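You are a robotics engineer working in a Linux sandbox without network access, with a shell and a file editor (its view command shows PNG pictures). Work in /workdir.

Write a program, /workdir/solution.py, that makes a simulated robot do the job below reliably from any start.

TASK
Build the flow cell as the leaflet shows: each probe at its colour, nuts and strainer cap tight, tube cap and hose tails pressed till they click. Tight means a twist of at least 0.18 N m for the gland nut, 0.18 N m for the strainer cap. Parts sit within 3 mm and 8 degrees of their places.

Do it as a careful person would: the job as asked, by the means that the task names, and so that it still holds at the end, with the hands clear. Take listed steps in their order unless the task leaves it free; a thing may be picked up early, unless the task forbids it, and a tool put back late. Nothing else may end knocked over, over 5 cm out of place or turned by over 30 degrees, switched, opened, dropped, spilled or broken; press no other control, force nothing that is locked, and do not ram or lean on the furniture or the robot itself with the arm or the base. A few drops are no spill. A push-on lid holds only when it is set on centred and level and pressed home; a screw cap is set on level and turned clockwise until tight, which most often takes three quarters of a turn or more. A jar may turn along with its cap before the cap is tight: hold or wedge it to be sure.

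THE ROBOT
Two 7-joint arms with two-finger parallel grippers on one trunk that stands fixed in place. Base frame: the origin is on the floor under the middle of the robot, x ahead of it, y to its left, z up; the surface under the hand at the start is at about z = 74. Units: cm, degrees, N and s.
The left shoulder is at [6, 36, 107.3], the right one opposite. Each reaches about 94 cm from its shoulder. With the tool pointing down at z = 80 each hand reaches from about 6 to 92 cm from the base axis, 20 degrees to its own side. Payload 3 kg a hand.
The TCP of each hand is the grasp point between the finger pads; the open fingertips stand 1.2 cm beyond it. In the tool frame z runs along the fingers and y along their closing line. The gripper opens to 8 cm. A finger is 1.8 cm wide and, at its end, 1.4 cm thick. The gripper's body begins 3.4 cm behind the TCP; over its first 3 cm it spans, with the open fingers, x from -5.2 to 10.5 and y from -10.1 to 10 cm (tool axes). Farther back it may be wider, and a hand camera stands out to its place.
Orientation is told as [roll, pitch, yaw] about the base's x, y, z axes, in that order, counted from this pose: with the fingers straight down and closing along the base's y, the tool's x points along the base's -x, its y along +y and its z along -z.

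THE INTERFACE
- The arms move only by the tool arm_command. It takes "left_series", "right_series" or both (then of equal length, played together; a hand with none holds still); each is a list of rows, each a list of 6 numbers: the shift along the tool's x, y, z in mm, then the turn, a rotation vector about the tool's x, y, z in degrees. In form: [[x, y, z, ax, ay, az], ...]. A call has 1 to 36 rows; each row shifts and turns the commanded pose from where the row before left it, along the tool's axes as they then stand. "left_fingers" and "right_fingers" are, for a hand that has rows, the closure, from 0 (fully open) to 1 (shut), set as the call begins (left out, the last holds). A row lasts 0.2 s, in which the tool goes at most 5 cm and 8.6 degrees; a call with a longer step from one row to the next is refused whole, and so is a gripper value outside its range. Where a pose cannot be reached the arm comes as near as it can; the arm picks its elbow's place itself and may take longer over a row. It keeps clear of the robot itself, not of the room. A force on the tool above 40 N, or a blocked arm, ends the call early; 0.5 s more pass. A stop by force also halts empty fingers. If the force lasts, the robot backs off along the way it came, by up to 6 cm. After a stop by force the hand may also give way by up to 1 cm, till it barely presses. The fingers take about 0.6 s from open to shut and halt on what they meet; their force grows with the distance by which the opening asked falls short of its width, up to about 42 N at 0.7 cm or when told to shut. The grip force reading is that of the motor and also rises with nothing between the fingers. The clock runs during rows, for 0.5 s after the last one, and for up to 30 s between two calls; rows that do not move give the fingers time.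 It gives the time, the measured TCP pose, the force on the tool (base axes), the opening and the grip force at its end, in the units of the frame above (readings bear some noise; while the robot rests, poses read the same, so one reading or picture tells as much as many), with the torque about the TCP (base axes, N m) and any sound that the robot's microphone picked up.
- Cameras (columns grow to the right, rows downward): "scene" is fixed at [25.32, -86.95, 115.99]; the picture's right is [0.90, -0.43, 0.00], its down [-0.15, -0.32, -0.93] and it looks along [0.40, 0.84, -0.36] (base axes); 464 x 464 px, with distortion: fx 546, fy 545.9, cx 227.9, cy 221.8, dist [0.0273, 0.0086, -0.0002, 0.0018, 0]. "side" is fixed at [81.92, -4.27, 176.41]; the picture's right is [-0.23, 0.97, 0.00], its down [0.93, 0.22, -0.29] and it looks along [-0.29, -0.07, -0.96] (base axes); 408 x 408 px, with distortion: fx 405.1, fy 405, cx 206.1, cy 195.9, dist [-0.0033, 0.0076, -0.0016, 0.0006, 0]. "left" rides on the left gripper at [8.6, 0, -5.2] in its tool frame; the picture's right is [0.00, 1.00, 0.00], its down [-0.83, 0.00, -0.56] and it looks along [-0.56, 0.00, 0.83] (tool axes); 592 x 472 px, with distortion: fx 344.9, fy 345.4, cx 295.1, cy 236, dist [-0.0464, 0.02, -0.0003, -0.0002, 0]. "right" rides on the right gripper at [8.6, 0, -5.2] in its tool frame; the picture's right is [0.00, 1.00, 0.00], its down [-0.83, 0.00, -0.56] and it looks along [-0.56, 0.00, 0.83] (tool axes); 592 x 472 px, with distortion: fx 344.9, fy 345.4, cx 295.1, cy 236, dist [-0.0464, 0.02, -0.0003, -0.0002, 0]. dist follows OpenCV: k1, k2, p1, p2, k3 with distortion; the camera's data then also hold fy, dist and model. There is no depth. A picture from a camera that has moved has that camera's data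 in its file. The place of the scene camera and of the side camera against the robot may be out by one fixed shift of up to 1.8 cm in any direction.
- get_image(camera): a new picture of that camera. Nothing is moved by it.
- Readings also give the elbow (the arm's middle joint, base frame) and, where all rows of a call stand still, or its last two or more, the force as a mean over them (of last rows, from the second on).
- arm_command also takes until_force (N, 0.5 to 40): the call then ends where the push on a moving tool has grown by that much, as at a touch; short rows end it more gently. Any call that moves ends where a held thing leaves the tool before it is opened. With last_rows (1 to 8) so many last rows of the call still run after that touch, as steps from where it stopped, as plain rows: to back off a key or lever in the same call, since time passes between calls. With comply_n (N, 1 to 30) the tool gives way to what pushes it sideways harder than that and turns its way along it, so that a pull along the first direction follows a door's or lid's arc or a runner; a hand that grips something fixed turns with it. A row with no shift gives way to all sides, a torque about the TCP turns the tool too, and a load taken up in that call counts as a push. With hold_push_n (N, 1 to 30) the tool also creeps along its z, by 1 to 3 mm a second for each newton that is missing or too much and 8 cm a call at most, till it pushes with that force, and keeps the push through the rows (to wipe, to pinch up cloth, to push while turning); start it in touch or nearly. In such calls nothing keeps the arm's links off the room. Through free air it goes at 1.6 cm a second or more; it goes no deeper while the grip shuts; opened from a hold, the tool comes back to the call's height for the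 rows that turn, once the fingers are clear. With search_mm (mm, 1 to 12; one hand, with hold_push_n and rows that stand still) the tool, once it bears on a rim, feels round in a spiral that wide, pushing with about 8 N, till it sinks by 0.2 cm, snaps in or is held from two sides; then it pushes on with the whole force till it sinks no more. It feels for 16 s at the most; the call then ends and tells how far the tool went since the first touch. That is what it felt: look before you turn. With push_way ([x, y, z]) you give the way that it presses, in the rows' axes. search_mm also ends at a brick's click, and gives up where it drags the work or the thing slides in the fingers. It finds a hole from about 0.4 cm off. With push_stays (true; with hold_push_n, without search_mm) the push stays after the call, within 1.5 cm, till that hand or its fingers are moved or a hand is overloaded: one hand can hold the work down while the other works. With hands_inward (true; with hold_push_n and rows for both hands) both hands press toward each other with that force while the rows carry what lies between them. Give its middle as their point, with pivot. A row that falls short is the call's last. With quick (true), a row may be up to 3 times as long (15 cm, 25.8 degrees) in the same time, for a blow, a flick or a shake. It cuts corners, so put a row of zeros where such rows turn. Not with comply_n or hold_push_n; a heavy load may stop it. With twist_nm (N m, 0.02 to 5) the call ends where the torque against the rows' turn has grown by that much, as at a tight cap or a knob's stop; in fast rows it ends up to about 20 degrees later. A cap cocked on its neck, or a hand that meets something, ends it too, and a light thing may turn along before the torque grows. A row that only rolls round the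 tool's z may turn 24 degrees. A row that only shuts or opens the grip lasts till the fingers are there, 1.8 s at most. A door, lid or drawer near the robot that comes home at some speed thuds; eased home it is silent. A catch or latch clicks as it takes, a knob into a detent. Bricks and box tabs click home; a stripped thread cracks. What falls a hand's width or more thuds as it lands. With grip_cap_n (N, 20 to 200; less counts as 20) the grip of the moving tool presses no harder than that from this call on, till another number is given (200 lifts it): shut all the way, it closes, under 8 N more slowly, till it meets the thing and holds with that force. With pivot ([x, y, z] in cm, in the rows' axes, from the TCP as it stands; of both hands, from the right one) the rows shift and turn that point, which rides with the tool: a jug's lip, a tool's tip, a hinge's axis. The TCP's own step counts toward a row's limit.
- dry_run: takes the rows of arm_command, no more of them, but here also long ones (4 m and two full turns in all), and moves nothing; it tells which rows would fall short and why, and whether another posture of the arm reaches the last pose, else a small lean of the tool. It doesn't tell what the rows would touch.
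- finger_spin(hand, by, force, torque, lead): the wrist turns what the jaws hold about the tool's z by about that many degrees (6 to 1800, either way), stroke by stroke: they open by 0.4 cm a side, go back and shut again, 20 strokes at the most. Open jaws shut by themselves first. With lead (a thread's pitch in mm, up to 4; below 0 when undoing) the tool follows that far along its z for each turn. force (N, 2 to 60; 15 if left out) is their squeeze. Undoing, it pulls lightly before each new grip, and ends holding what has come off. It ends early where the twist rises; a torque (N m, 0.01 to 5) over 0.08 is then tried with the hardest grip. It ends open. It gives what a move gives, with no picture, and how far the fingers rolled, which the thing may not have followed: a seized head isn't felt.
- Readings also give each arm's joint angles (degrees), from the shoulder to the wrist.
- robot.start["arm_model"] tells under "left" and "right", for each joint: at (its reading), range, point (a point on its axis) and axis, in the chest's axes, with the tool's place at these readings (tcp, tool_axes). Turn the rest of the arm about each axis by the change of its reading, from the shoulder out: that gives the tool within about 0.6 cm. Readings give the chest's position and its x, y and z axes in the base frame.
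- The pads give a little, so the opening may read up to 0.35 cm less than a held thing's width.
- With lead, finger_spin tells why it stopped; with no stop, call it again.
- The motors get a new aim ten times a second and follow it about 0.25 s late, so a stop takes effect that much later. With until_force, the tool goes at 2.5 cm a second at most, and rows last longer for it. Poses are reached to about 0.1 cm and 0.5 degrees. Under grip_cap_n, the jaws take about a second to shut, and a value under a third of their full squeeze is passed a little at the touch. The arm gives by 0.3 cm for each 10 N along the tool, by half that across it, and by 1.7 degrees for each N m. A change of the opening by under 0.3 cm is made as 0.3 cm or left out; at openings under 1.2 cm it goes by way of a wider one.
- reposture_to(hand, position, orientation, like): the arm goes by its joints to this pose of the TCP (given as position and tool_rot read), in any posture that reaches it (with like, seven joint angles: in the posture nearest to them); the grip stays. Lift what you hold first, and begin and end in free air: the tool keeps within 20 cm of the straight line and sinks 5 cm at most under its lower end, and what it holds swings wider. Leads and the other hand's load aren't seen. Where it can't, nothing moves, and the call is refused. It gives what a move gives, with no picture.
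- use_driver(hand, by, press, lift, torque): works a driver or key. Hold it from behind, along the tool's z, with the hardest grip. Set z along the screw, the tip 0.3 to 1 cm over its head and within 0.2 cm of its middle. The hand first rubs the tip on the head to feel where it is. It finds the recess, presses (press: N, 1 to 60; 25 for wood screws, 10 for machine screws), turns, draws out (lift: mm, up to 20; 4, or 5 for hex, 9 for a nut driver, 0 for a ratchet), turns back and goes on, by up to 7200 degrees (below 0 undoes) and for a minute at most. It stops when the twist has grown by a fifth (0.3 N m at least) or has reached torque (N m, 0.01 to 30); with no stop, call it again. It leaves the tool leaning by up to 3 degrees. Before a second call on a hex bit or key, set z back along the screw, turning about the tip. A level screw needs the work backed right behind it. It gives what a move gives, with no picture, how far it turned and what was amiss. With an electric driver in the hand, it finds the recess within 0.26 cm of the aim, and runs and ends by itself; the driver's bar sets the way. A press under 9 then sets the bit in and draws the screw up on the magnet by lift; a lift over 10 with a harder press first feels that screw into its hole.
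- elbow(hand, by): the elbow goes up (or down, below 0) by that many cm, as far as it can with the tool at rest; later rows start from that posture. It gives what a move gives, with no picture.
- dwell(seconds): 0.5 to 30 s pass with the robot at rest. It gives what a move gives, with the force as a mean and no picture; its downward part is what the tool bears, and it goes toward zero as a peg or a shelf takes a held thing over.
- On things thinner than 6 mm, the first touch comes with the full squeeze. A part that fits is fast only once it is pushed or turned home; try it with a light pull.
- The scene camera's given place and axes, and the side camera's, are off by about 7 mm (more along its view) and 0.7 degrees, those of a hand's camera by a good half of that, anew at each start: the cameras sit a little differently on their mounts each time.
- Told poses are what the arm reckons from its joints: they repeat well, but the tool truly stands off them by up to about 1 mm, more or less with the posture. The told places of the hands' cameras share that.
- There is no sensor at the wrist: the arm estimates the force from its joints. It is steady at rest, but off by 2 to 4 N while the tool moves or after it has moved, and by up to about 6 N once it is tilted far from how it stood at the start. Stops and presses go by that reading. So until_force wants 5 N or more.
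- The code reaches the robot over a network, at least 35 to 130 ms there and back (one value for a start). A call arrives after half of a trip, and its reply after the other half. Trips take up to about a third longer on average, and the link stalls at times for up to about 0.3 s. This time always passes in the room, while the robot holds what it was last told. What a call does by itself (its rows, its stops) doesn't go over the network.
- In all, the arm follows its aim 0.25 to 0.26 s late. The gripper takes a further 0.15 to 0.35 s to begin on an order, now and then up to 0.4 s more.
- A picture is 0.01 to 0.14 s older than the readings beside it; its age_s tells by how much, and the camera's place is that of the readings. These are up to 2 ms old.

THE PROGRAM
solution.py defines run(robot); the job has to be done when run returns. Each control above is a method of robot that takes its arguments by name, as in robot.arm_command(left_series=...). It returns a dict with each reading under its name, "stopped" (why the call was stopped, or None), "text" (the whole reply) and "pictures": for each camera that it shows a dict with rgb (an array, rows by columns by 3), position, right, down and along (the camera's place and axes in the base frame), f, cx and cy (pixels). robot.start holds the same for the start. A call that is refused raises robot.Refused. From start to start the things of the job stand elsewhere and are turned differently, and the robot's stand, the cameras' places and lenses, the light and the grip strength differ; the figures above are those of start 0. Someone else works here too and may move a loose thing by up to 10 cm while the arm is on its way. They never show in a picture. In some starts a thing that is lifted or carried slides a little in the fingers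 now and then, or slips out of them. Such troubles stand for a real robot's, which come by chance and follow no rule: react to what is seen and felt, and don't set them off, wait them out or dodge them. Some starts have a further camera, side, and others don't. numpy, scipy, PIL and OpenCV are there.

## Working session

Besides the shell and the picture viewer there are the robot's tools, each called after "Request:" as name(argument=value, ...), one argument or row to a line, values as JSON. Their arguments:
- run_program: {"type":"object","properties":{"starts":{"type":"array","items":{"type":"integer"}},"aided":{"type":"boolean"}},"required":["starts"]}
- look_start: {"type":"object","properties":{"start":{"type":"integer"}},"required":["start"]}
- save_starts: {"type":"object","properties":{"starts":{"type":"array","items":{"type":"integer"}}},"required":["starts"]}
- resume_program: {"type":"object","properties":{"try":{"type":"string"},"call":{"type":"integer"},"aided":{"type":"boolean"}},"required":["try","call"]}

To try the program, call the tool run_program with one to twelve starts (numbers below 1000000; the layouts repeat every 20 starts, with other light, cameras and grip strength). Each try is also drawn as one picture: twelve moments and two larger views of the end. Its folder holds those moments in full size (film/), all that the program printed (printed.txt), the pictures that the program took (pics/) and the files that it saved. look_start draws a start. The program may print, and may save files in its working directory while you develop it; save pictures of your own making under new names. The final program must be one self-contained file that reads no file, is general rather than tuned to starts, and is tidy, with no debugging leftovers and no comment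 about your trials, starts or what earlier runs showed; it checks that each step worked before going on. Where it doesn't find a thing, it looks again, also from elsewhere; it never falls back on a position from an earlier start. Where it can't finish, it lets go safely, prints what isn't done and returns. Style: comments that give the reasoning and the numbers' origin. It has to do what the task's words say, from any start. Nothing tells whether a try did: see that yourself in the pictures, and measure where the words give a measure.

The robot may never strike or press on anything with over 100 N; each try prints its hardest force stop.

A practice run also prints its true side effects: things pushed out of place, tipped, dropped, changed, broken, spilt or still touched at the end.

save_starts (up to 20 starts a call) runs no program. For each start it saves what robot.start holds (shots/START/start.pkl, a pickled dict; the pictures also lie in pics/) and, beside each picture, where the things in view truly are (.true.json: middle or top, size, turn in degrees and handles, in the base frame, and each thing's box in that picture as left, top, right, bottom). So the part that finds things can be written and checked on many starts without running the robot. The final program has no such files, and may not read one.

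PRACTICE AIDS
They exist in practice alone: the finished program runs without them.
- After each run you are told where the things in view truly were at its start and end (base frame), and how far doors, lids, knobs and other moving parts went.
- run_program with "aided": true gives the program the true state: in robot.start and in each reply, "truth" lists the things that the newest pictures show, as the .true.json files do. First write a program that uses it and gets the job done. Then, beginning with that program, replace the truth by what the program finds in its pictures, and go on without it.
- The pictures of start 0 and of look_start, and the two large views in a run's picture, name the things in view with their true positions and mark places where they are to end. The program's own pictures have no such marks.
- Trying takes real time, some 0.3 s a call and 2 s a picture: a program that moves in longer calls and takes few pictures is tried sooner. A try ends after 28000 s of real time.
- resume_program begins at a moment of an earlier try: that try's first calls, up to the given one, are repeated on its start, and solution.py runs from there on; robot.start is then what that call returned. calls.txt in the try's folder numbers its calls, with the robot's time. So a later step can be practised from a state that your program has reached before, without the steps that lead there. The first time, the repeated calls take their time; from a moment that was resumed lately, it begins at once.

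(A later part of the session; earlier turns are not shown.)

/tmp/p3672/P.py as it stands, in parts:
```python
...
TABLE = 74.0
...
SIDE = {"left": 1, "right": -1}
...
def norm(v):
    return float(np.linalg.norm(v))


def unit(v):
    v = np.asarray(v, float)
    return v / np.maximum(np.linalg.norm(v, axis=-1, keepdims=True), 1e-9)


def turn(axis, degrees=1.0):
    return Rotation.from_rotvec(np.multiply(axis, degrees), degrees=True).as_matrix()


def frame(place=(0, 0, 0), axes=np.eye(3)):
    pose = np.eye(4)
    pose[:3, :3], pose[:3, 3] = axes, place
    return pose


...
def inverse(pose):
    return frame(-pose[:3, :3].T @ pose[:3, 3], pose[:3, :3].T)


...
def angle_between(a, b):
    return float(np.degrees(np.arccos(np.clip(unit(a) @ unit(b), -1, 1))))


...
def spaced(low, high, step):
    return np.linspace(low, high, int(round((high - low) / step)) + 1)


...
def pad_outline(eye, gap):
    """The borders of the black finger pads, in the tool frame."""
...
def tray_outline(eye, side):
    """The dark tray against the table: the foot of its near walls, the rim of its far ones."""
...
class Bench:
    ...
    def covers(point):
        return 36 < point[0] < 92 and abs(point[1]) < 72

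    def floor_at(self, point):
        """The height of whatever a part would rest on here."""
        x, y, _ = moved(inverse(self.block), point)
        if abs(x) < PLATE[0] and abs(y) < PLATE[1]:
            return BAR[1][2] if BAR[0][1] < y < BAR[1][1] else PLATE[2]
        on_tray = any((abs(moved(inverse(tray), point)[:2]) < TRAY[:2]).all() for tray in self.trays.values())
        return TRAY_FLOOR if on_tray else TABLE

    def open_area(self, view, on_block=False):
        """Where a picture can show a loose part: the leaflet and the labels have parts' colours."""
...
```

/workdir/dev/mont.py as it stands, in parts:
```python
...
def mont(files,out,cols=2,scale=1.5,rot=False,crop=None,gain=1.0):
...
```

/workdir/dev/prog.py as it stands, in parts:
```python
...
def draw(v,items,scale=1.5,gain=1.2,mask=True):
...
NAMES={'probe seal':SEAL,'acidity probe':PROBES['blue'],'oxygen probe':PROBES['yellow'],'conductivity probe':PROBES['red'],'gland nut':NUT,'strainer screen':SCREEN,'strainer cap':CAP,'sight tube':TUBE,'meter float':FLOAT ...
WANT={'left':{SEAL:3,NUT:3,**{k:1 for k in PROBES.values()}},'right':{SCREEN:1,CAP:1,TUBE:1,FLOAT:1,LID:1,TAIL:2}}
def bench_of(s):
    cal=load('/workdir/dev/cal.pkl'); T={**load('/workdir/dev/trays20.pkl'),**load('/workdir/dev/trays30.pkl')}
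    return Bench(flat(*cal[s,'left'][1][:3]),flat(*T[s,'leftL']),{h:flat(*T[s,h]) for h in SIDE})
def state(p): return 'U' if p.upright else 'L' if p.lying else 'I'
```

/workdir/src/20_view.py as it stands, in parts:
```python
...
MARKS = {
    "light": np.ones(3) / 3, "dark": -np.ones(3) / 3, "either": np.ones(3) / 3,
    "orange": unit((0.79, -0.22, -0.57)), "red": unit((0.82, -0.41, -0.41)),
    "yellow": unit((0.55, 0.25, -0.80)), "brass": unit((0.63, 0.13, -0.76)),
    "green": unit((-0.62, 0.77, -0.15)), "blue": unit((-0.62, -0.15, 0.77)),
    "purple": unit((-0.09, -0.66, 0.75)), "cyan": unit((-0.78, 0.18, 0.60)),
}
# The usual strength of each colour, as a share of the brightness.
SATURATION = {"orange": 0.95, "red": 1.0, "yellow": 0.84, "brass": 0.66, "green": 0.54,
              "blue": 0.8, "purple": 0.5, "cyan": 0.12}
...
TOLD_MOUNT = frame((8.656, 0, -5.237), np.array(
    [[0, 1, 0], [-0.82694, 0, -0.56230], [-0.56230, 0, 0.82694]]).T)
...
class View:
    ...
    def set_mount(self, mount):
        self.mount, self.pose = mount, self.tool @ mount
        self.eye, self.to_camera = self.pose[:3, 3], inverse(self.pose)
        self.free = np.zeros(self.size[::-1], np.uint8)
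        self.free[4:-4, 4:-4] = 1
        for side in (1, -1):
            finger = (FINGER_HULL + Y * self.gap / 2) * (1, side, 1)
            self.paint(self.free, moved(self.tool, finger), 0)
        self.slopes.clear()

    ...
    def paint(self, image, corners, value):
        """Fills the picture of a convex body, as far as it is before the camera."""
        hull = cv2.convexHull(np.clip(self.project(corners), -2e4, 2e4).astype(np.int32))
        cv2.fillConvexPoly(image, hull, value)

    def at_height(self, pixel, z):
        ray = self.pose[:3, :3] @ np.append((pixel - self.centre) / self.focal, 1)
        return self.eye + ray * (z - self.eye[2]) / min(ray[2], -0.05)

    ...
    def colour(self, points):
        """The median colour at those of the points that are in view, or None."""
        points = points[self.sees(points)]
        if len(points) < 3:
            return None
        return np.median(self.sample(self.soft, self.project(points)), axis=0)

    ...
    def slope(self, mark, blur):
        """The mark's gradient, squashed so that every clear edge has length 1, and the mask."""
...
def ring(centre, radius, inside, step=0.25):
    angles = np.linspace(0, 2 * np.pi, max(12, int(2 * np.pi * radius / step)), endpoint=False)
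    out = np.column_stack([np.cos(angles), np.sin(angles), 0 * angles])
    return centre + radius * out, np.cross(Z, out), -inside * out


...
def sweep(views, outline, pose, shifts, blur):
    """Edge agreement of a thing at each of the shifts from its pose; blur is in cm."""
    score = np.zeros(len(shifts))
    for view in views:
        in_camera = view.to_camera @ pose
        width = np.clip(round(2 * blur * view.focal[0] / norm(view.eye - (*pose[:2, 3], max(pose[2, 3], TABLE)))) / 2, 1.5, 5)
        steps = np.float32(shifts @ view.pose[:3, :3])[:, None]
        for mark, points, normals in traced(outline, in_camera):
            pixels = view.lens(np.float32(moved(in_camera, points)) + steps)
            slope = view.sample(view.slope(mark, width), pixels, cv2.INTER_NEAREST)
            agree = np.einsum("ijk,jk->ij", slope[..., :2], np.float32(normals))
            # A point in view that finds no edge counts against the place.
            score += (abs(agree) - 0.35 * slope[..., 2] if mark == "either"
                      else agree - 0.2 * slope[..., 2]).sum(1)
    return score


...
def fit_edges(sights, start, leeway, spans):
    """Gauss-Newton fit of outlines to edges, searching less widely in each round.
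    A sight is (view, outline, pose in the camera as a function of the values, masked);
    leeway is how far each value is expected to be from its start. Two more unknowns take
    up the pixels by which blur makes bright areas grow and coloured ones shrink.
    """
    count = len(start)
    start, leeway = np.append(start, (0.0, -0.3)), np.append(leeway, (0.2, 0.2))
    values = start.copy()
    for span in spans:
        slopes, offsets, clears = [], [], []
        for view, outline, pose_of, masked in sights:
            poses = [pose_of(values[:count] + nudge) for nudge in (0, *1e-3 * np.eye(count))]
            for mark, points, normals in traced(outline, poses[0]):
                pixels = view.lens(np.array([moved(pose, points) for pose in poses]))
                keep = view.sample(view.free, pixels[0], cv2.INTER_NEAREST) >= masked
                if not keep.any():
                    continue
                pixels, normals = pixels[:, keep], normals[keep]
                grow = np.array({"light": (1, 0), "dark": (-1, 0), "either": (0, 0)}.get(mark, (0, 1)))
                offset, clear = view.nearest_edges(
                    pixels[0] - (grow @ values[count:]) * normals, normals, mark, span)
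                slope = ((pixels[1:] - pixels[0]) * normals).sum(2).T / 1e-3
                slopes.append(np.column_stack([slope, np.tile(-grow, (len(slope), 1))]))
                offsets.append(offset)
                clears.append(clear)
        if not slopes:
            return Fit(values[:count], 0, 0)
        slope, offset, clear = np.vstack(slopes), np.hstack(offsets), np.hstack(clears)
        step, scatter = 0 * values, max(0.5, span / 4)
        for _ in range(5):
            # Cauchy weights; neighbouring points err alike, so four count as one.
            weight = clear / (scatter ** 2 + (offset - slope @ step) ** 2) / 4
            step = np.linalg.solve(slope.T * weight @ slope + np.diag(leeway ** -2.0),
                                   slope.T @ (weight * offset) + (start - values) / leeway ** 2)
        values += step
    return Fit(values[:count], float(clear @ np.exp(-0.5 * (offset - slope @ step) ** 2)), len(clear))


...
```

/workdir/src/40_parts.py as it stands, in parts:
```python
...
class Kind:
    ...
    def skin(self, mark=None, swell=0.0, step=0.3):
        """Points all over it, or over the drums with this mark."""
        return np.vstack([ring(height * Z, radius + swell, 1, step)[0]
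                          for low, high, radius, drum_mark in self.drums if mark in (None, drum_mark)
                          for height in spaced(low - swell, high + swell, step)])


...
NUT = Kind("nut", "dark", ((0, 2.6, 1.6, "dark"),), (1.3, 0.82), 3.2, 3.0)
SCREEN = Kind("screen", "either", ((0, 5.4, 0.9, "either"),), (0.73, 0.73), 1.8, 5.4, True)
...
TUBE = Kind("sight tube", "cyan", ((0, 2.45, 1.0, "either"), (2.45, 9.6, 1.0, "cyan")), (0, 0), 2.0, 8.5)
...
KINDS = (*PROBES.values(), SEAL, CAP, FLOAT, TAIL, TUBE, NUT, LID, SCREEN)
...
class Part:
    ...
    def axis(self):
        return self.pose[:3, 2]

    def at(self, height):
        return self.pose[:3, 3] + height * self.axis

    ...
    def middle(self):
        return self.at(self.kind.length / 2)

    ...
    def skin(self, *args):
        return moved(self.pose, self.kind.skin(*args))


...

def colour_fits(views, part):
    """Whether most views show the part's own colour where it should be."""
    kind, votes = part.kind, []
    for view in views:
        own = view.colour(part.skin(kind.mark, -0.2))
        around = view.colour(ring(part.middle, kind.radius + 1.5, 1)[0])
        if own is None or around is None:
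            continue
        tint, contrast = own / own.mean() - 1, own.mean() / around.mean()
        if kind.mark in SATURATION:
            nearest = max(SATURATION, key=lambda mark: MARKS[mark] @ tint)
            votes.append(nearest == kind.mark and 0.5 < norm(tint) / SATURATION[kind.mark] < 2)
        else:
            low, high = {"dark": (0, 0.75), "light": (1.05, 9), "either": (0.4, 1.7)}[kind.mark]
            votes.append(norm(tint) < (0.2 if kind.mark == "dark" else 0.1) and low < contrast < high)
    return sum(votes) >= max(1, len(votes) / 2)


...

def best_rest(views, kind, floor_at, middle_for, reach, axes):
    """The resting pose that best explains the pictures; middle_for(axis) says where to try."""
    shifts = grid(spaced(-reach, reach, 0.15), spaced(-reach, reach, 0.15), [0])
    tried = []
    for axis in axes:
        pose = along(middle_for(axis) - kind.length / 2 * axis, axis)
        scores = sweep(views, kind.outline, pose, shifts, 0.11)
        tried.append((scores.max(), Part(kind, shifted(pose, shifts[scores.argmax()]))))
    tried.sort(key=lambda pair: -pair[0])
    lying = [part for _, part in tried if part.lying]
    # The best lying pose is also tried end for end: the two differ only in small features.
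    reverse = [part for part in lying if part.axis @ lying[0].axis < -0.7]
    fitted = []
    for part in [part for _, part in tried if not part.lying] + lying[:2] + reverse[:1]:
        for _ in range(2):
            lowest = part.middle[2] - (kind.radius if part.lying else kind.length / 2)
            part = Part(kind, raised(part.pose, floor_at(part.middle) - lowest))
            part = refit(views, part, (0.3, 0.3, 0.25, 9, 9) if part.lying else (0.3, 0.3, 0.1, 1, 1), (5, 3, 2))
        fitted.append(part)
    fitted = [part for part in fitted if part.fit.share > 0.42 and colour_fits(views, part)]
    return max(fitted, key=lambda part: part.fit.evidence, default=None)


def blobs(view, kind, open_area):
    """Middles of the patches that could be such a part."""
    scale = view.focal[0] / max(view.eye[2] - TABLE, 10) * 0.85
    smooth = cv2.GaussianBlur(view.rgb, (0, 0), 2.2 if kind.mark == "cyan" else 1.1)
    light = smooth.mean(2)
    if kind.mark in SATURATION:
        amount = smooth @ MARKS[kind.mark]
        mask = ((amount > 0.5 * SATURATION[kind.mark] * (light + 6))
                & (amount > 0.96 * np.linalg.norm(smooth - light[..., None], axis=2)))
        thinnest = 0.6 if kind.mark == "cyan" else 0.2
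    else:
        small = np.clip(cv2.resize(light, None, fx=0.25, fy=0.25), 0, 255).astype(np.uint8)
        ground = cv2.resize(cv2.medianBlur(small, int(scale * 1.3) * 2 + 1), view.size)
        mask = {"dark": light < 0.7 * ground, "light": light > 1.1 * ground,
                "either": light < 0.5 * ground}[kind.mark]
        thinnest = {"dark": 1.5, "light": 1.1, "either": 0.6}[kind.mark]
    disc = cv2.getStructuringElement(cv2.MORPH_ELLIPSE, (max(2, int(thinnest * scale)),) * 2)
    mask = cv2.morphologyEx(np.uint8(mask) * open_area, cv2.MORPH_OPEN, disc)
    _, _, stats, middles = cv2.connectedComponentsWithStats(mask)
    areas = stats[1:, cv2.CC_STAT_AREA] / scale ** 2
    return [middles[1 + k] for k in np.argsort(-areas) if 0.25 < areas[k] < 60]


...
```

View /workdir/v/m.png

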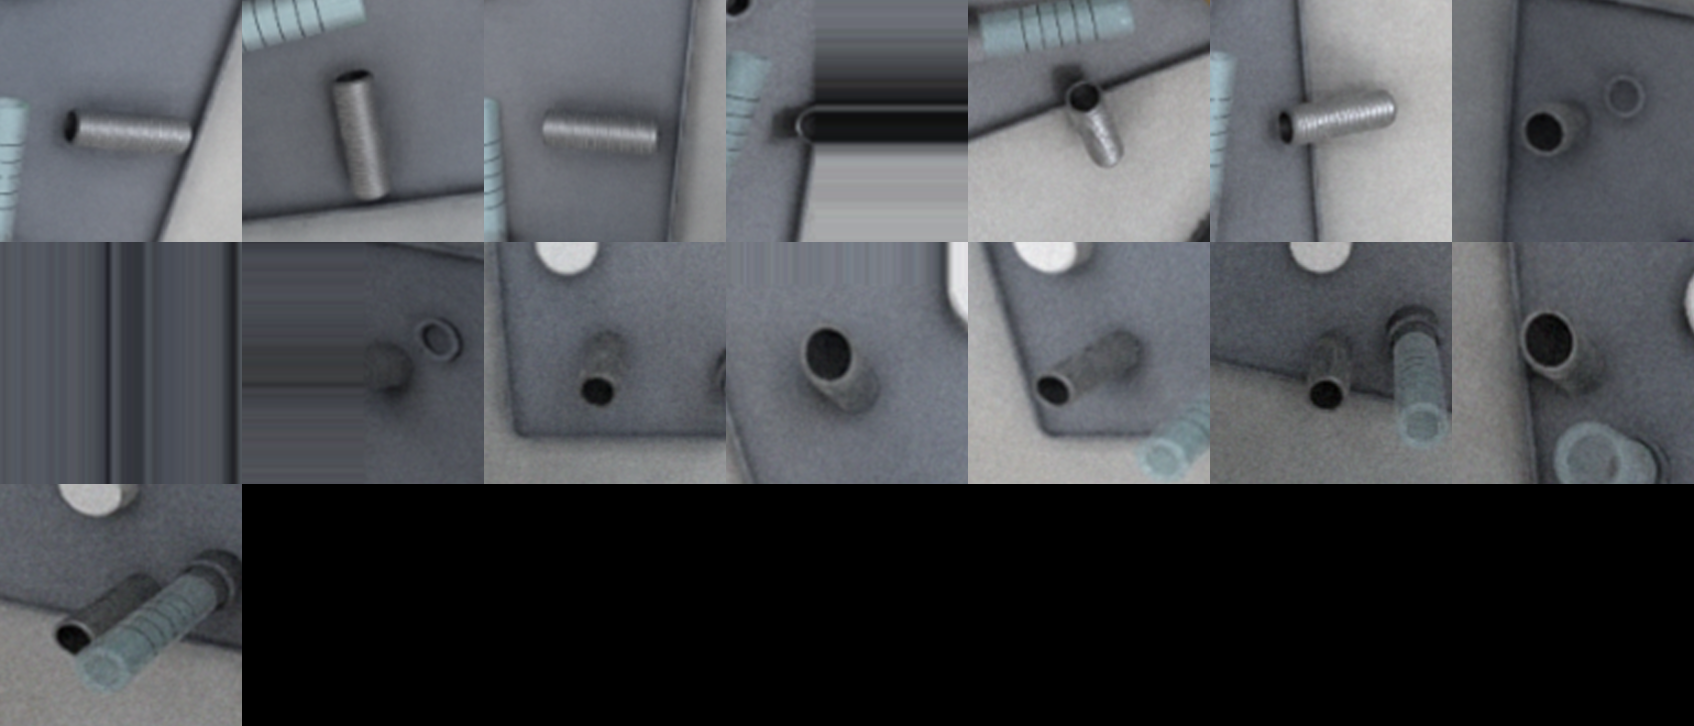

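```bash
cd /workdir && python3 - <<'EOF'
f='src/40_parts.py'; s=open(f).read()
a=s.index('def colour_fits'); b=s.index('def best_rest')
s=s[:a]+'''def looks_right(view, part):
    """Whether the part's own colour shows where it should; None if that is out of view."""
    kind = part.kind
    own, around = part.skin(kind.mark, -0.2), [ring(part.middle, kind.radius + 1.5, 1)[0]]
    low, high = (0, 0.75) if kind is NUT else (1.05, 9)
    # The screen is as grey as the bench: upright it shows a black bore, lying a bright ridge.
    if kind is SCREEN and part.lying:
        own = np.array([part.at(height) for height in spaced(0.8, 4.6, 0.2)])
        aside = 0.85 * unit(np.cross(part.axis, part.middle - view.eye))
        around, low = [own + aside, own - aside], 1.12
    elif kind is SCREEN:
        own, low, high = ring(part.middle + kind.length / 2 * Z, 0.35, 1)[0], 0, 0.55
    own, *around = (view.colour(points) for points in (own, *around))
    if own is None or any(colour is None for colour in around):
        return None
    tint = own / (own.mean() + 3) - own.mean() / (own.mean() + 3)
    if kind.mark in SATURATION:
        nearest = max(SATURATION, key=lambda mark: MARKS[mark] @ tint)
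        return nearest == kind.mark and 0.5 < norm(tint) / SATURATION[kind.mark] < 2
    return (norm(tint) < (0.09 if low else 0.25)
            and all(low < own.mean() / colour.mean() < high for colour in around))


def plausible(views, part):
    votes = [vote for vote in (looks_right(view, part) for view in views) if vote is not None]
    return part.fit.share > 0.42 and sum(votes) >= max(1, len(votes) / 2)


def rest_axes(kind):
    """The ways in which a part can rest: upright, upside down, or lying in any direction."""
    headings = np.arange(0, 180 if kind.alike and kind.stubby else 360, 20 if kind.stubby else 10)
    return [Z, *[-Z] * (kind.stubby and not kind.alike), *(turn(Z, h)[:, 0] for h in headings)]


'''+s[b:]
s=s.replace('''    fitted = [part for part in fitted if part.fit.share > 0.42 and colour_fits(views, part)]
    return max(fitted, key=lambda part: part.fit.evidence, default=None)''','''    return max((part for part in fitted if plausible(views, part)),
               key=lambda part: part.fit.evidence, default=None)''')
a=s.index('def blobs')
s=s[:a]+'''def telltales(view, kind):
    """Masks of what could belong to such a part, each with the height on it of the patch's middle."""
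    scale = view.scale
    smooth = cv2.GaussianBlur(view.rgb, (0, 0), 2.2 if kind is TUBE else 1.1)
    light = smooth.mean(2)

    def opened(image, width):
        disc = cv2.getStructuringElement(cv2.MORPH_ELLIPSE, (max(2, int(width * scale)),) * 2)
        return cv2.morphologyEx(np.float32(image), cv2.MORPH_OPEN, disc)

    if kind.mark in SATURATION:
        amount = smooth @ MARKS[kind.mark]
        mask = ((amount > 0.5 * SATURATION[kind.mark] * (light + 6))
                & (amount > 0.96 * np.linalg.norm(smooth - light[..., None], axis=2)))
        heights = [height for drum in kind.drums if drum[3] == kind.mark for height in drum[:2]]
        return [(opened(mask, 0.6 if kind is TUBE else 0.2), (min(heights) + max(heights)) / 2)]
    # Grey parts are told by their contrast to the median over some 10 cm round them.
    small = np.clip(cv2.resize(light, None, fx=0.25, fy=0.25), 0, 255).astype(np.uint8)
    ground = cv2.resize(cv2.medianBlur(small, int(scale * 1.3) * 2 + 1), view.size)
    if kind is SCREEN:
        return [(opened(light < 0.5 * ground, 0.5), kind.length),
                (opened(light > 1.2 * opened(light, 1.8), 0.5), kind.length / 2)]
    mask = opened(light < 0.7 * ground, 1.5) if kind is NUT else opened(light > 1.1 * ground, 1.0)
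    return [(mask, kind.length / 2)]


def patch_middles(view, mask):
    _, _, stats, middles = cv2.connectedComponentsWithStats(np.uint8(mask))
    areas = stats[1:, cv2.CC_STAT_AREA] / view.scale ** 2
    return [middles[1 + k] for k in np.argsort(-areas) if 0.25 < areas[k] < 60]


def find_parts(views, wanted, bench, known=(), on_block=False):
    """Loose parts other than the known ones; wanted tells how many of each kind there can be."""
    areas = {view: bench.open_area(view, on_block) for view in views}
    found = []

    def explain(part):
        for view, area in areas.items():
            view.paint(area, part.skin(None, 0.15), 0)

    def rest_under(view, pixel, kind, height):
        def middle_for(axis):
            above = {1: height, -1: kind.length - height}.get(round(axis[2]), kind.radius)
            floor = bench.floor_at(view.at_height(pixel, TABLE + 0.3 + above))
            return view.at_height(pixel, floor + above) + (kind.length / 2 - height) * axis

        return best_rest(views, kind, bench.floor_at, middle_for, 1.5, rest_axes(kind))

    for part in known:
        explain(part)
    for kind in (kind for kind in KINDS if wanted.get(kind)):
        candidates = []
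        masks = [(view, *telltale) for view in views for telltale in telltales(view, kind)]
        for view, mask, height in sorted(masks, key=lambda entry: -entry[2]):
            if sum(part.fit.share > 0.6 and part.upright for part in candidates) >= wanted[kind]:
                break
            tried = []
            # Patches are taken anew after each find, so that touching parts come apart.
            while fresh := [pixel for pixel in patch_middles(view, mask * areas[view])
                            if all(norm(pixel - old) > 6 for old in tried)
                            and bench.covers(view.at_height(pixel, TABLE + 1))]:
                tried.append(fresh[0])
                if part := rest_under(view, fresh[0], kind, height):
                    candidates.append(part)
                    explain(part)
        kept = []
        for part in sorted(candidates, key=lambda part: -part.fit.evidence):
            if all(norm(part.middle - other.middle) > 0.7 * (kind.radius + other.kind.radius)
                   for other in (*known, *found, *kept)):
                kept.append(part)
        found += kept[:wanted[kind]]
    return found


'''
open(f,'w').write(s)
f='src/20_view.py'; s=open(f).read()
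s=s.replace('''        self.free = np.zeros(''','''        self.scale = 0.85 * self.focal[0] / max(self.eye[2] - TABLE, 10)   # pixels a cm, roughly
        self.free = np.zeros(''')
s=s.replace("slopes, offsets, clears = [], [], []","slopes, offsets, clears, worths = [], [], [], []")
s=s.replace('''                clears.append(clear)
''','''                clears.append(clear)
                worths.append(np.full(len(clear), WORTH.get(mark, 1.0)))
''')
s=s.replace('''        slope, offset, clear = np.vstack(slopes), np.hstack(offsets), np.hstack(clears)
''','''        slope, offset, worth = np.vstack(slopes), np.hstack(offsets), np.hstack(worths)
        clear = worth * np.hstack(clears)
''')
s=s.replace("(offset - slope @ step) ** 2)), len(clear))","(offset - slope @ step) ** 2)), worth.sum())")
s=s.replace('''            score += (abs(agree) - 0.35 * slope[..., 2] if mark == "either"
                      else agree - 0.2 * slope[..., 2]).sum(1)''','''            agree = abs(agree) - 0.15 * slope[..., 2] if mark == "either" else agree
            score += WORTH.get(mark, 1.0) * (agree - 0.2 * slope[..., 2]).sum(1)''')
s=s.replace('''# The usual strength''','''# An edge that may be either lighter or darker is found by chance more often.
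WORTH = {"either": 0.4}
# The usual strength''')
open(f,'w').write(s)
EOF
cat > dev/t11.py <<'EOF'
from prog import *
ims=[]; cal={}
for s in (47,48,49,50):
  B=bench_of(s-20)
  for h in SIDE:
    fs=[f'runs/007_start{s}/{h}_s{i}.pkl' for i in range(3)]
    if not glob.glob(fs[0]): continue
    vs=[view(f) for f in fs]
    mt=lambda v: TOLD_MOUNT@frame(v[:3],turn(v[3:6]))
    S=[(v,o,lambda x,t=v.tool,p=p:inverse(t@mt(x))@p,True) for v in vs for o,p in((block_outline,B.block),(lambda e:tray_outline(e,h),B.trays[h]),(leaflet_outline,B.leaflet))]
    f=fit_edges(S,np.zeros(6),[.5]*3+[.7]*3,(12,10,8,6,4,3)); S+=[(v,lambda e:pad_outline(e,8),lambda x:inverse(mt(x)),False) for v in vs]
    f=fit_edges(S,f.values,[.5]*3+[.7]*3,(14,10,8,6,4,3,2)); cal[s,h]=mt(f.values)
    for v in vs: v.set_mount(cal[s,h])
    T={tuple(t['centre']):t for v in vs for t in v.truth if t['name'] in NAMES and NAMES[t['name']] in WANT[h]}.values(); t0=time.time()
    F=find_parts(vs,WANT[h],B); line=f'{s} {h} {f.share:.2f} {time.time()-t0:.0f}s'; used=set()
    for t in T:
        c=sorted([p for p in F if p.kind is NAMES[t['name']] and norm(p.middle-t['centre'])<1.5],key=lambda p:norm(p.middle-t['centre']))
        if not c: line+=f'\n  MISS {t["name"]} {t["centre"]} {t["tilt"]}'; continue
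        p=c[0]; used.add(p); tilt=angle_between(p.axis,Z)
        if t['tilt']>5 or tilt>5: line+=f'\n  {t["name"]} {tilt:.0f}/{t["tilt"]} {p.middle-t["centre"]} {p.fit.share:.2f}'
    for p in F:
        if p not in used: line+=f'\n  +{p.kind.name} {state(p)} {p.middle.round(1)} {p.fit.share:.2f}'
    print(line); ims.append(draw(vs[1],[(p.kind.outline,p.pose) for p in F],1.5,1.2,False)[:560,100:800])
pickle.dump(cal,open('dev/cal7.pkl','wb')); mont(ims,'v/m.png',3,0.9,True)
EOF
python3 dev/t11.py
```

```text
47 left 0.66 8s
  +blue probe L [41.8 56.5 74.9] 0.92
  +yellow probe L [62.8 40.5 75.5] 0.81
  +red probe U [66.9 39.4 79. ] 0.64
  +seal U [58.6 27.4 75.4] 0.84
  +seal U [55.6 34.8 75.4] 0.79
  +seal U [73.4 39.1 74.9] 0.78
  +nut U [60.8 24.6 75.8] 0.81
  +nut U [60.8 33.7 75.8] 0.74
  +nut I [44.6 50.1 75.4] 0.65
47 right 0.71 28s
  +strainer cap L [ 64.6 -23.5  76.1] 0.70
  +float L [ 42.3 -45.3  74.7] 0.84
  +hose tail L [ 49.1 -15.9  74.5] 0.76
  +hose tail U [ 56.7 -23.   76.7] 0.65
  +sight tube L [ 63.1 -47.5  74.6] 0.60
  +tube cap I [ 58.4 -31.6  75.2] 0.69
  +screen L [ 62.3 -37.2  74.5] 0.55
48 left 0.80 13s
  MISS probe seal [54.4, 31.2, 75.4] 90
  acidity probe 94/94 [-0.08 -0.    0.05] 0.79
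  oxygen probe 93/94 [-0.09  0.01  0.07] 0.83
  gland nut 90/90 [-0.06  0.    0.04] 0.88
  gland nut 100/90 [ 0.21  0.09 -0.38] 0.48
48 right 0.83 22s
  strainer screen 92/90 [0.27 0.04 0.16] 0.43
  sight tube 93/94 [-0.18  0.02  0.13] 0.64
  MISS meter float [54.2, -37.5, 75.5] 90
  strainer cap 180/180 [-0.13  0.04  0.02] 0.88
  tube cap 179/180 [-0.11  0.11  0.11] 0.85
  hose tail 86/85 [-0.06  0.07  0.07] 0.76
  +hose tail L [ 55.8 -33.1  75.4] 0.73
49 left 0.84 14s
  probe seal 90/90 [-0.06  0.02 -0.02] 0.89
  acidity probe 102/99 [-0.22 -0.06 -0.09] 0.82
  oxygen probe 99/98 [-0.1   0.05  0.07] 0.82
  gland nut 90/90 [-0.08  0.    0.02] 0.78
  gland nut 88/90 [ 0.01 -0.05 -0.11] 0.75
49 right 0.77 21s
  strainer screen 87/110 [ 0.09 -0.   -0.73] 0.56
  sight tube 89/90 [-0.17  0.1  -0.07] 0.59
  meter float 106/90 [-0.13  0.12  0.11] 0.84
  strainer cap 88/90 [-0.02  0.04 -0.12] 0.84
  hose tail 92/90 [-0.19  0.17  0.01] 0.83
  +hose tail L [ 54.  -24.4  75.4] 0.84
50 left 0.81 7s
  +blue probe L [62.5 33.  75.5] 0.78
  +yellow probe L [56.1 24.4 75.6] 0.85
  +red probe U [67.8 44.  79. ] 0.68
  +seal U [52.5 35.2 75.4] 0.84
  +seal U [55.7 47.3 75.4] 0.85
  +seal L [66.8 25.  75.5] 0.62
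  +nut U [66.1 40.5 75.8] 0.85
  +nut U [62.7 28.5 75.7] 0.83
  +nut I [61.4 22.4 75.2] 0.73
50 right 0.61 10s
  +strainer cap I [ 50.  -25.   76.3] 0.52
  +hose tail L [ 55.3 -18.1  75.2] 0.64
  +hose tail U [ 52.1 -10.8  76.6] 0.69
  +sight tube L [ 51.1 -20.2  75.8] 0.55
  +tube cap U [ 59.8 -24.8  75.3] 0.77
  +screen U [ 72.2 -28.3  76.7] 0.68
```

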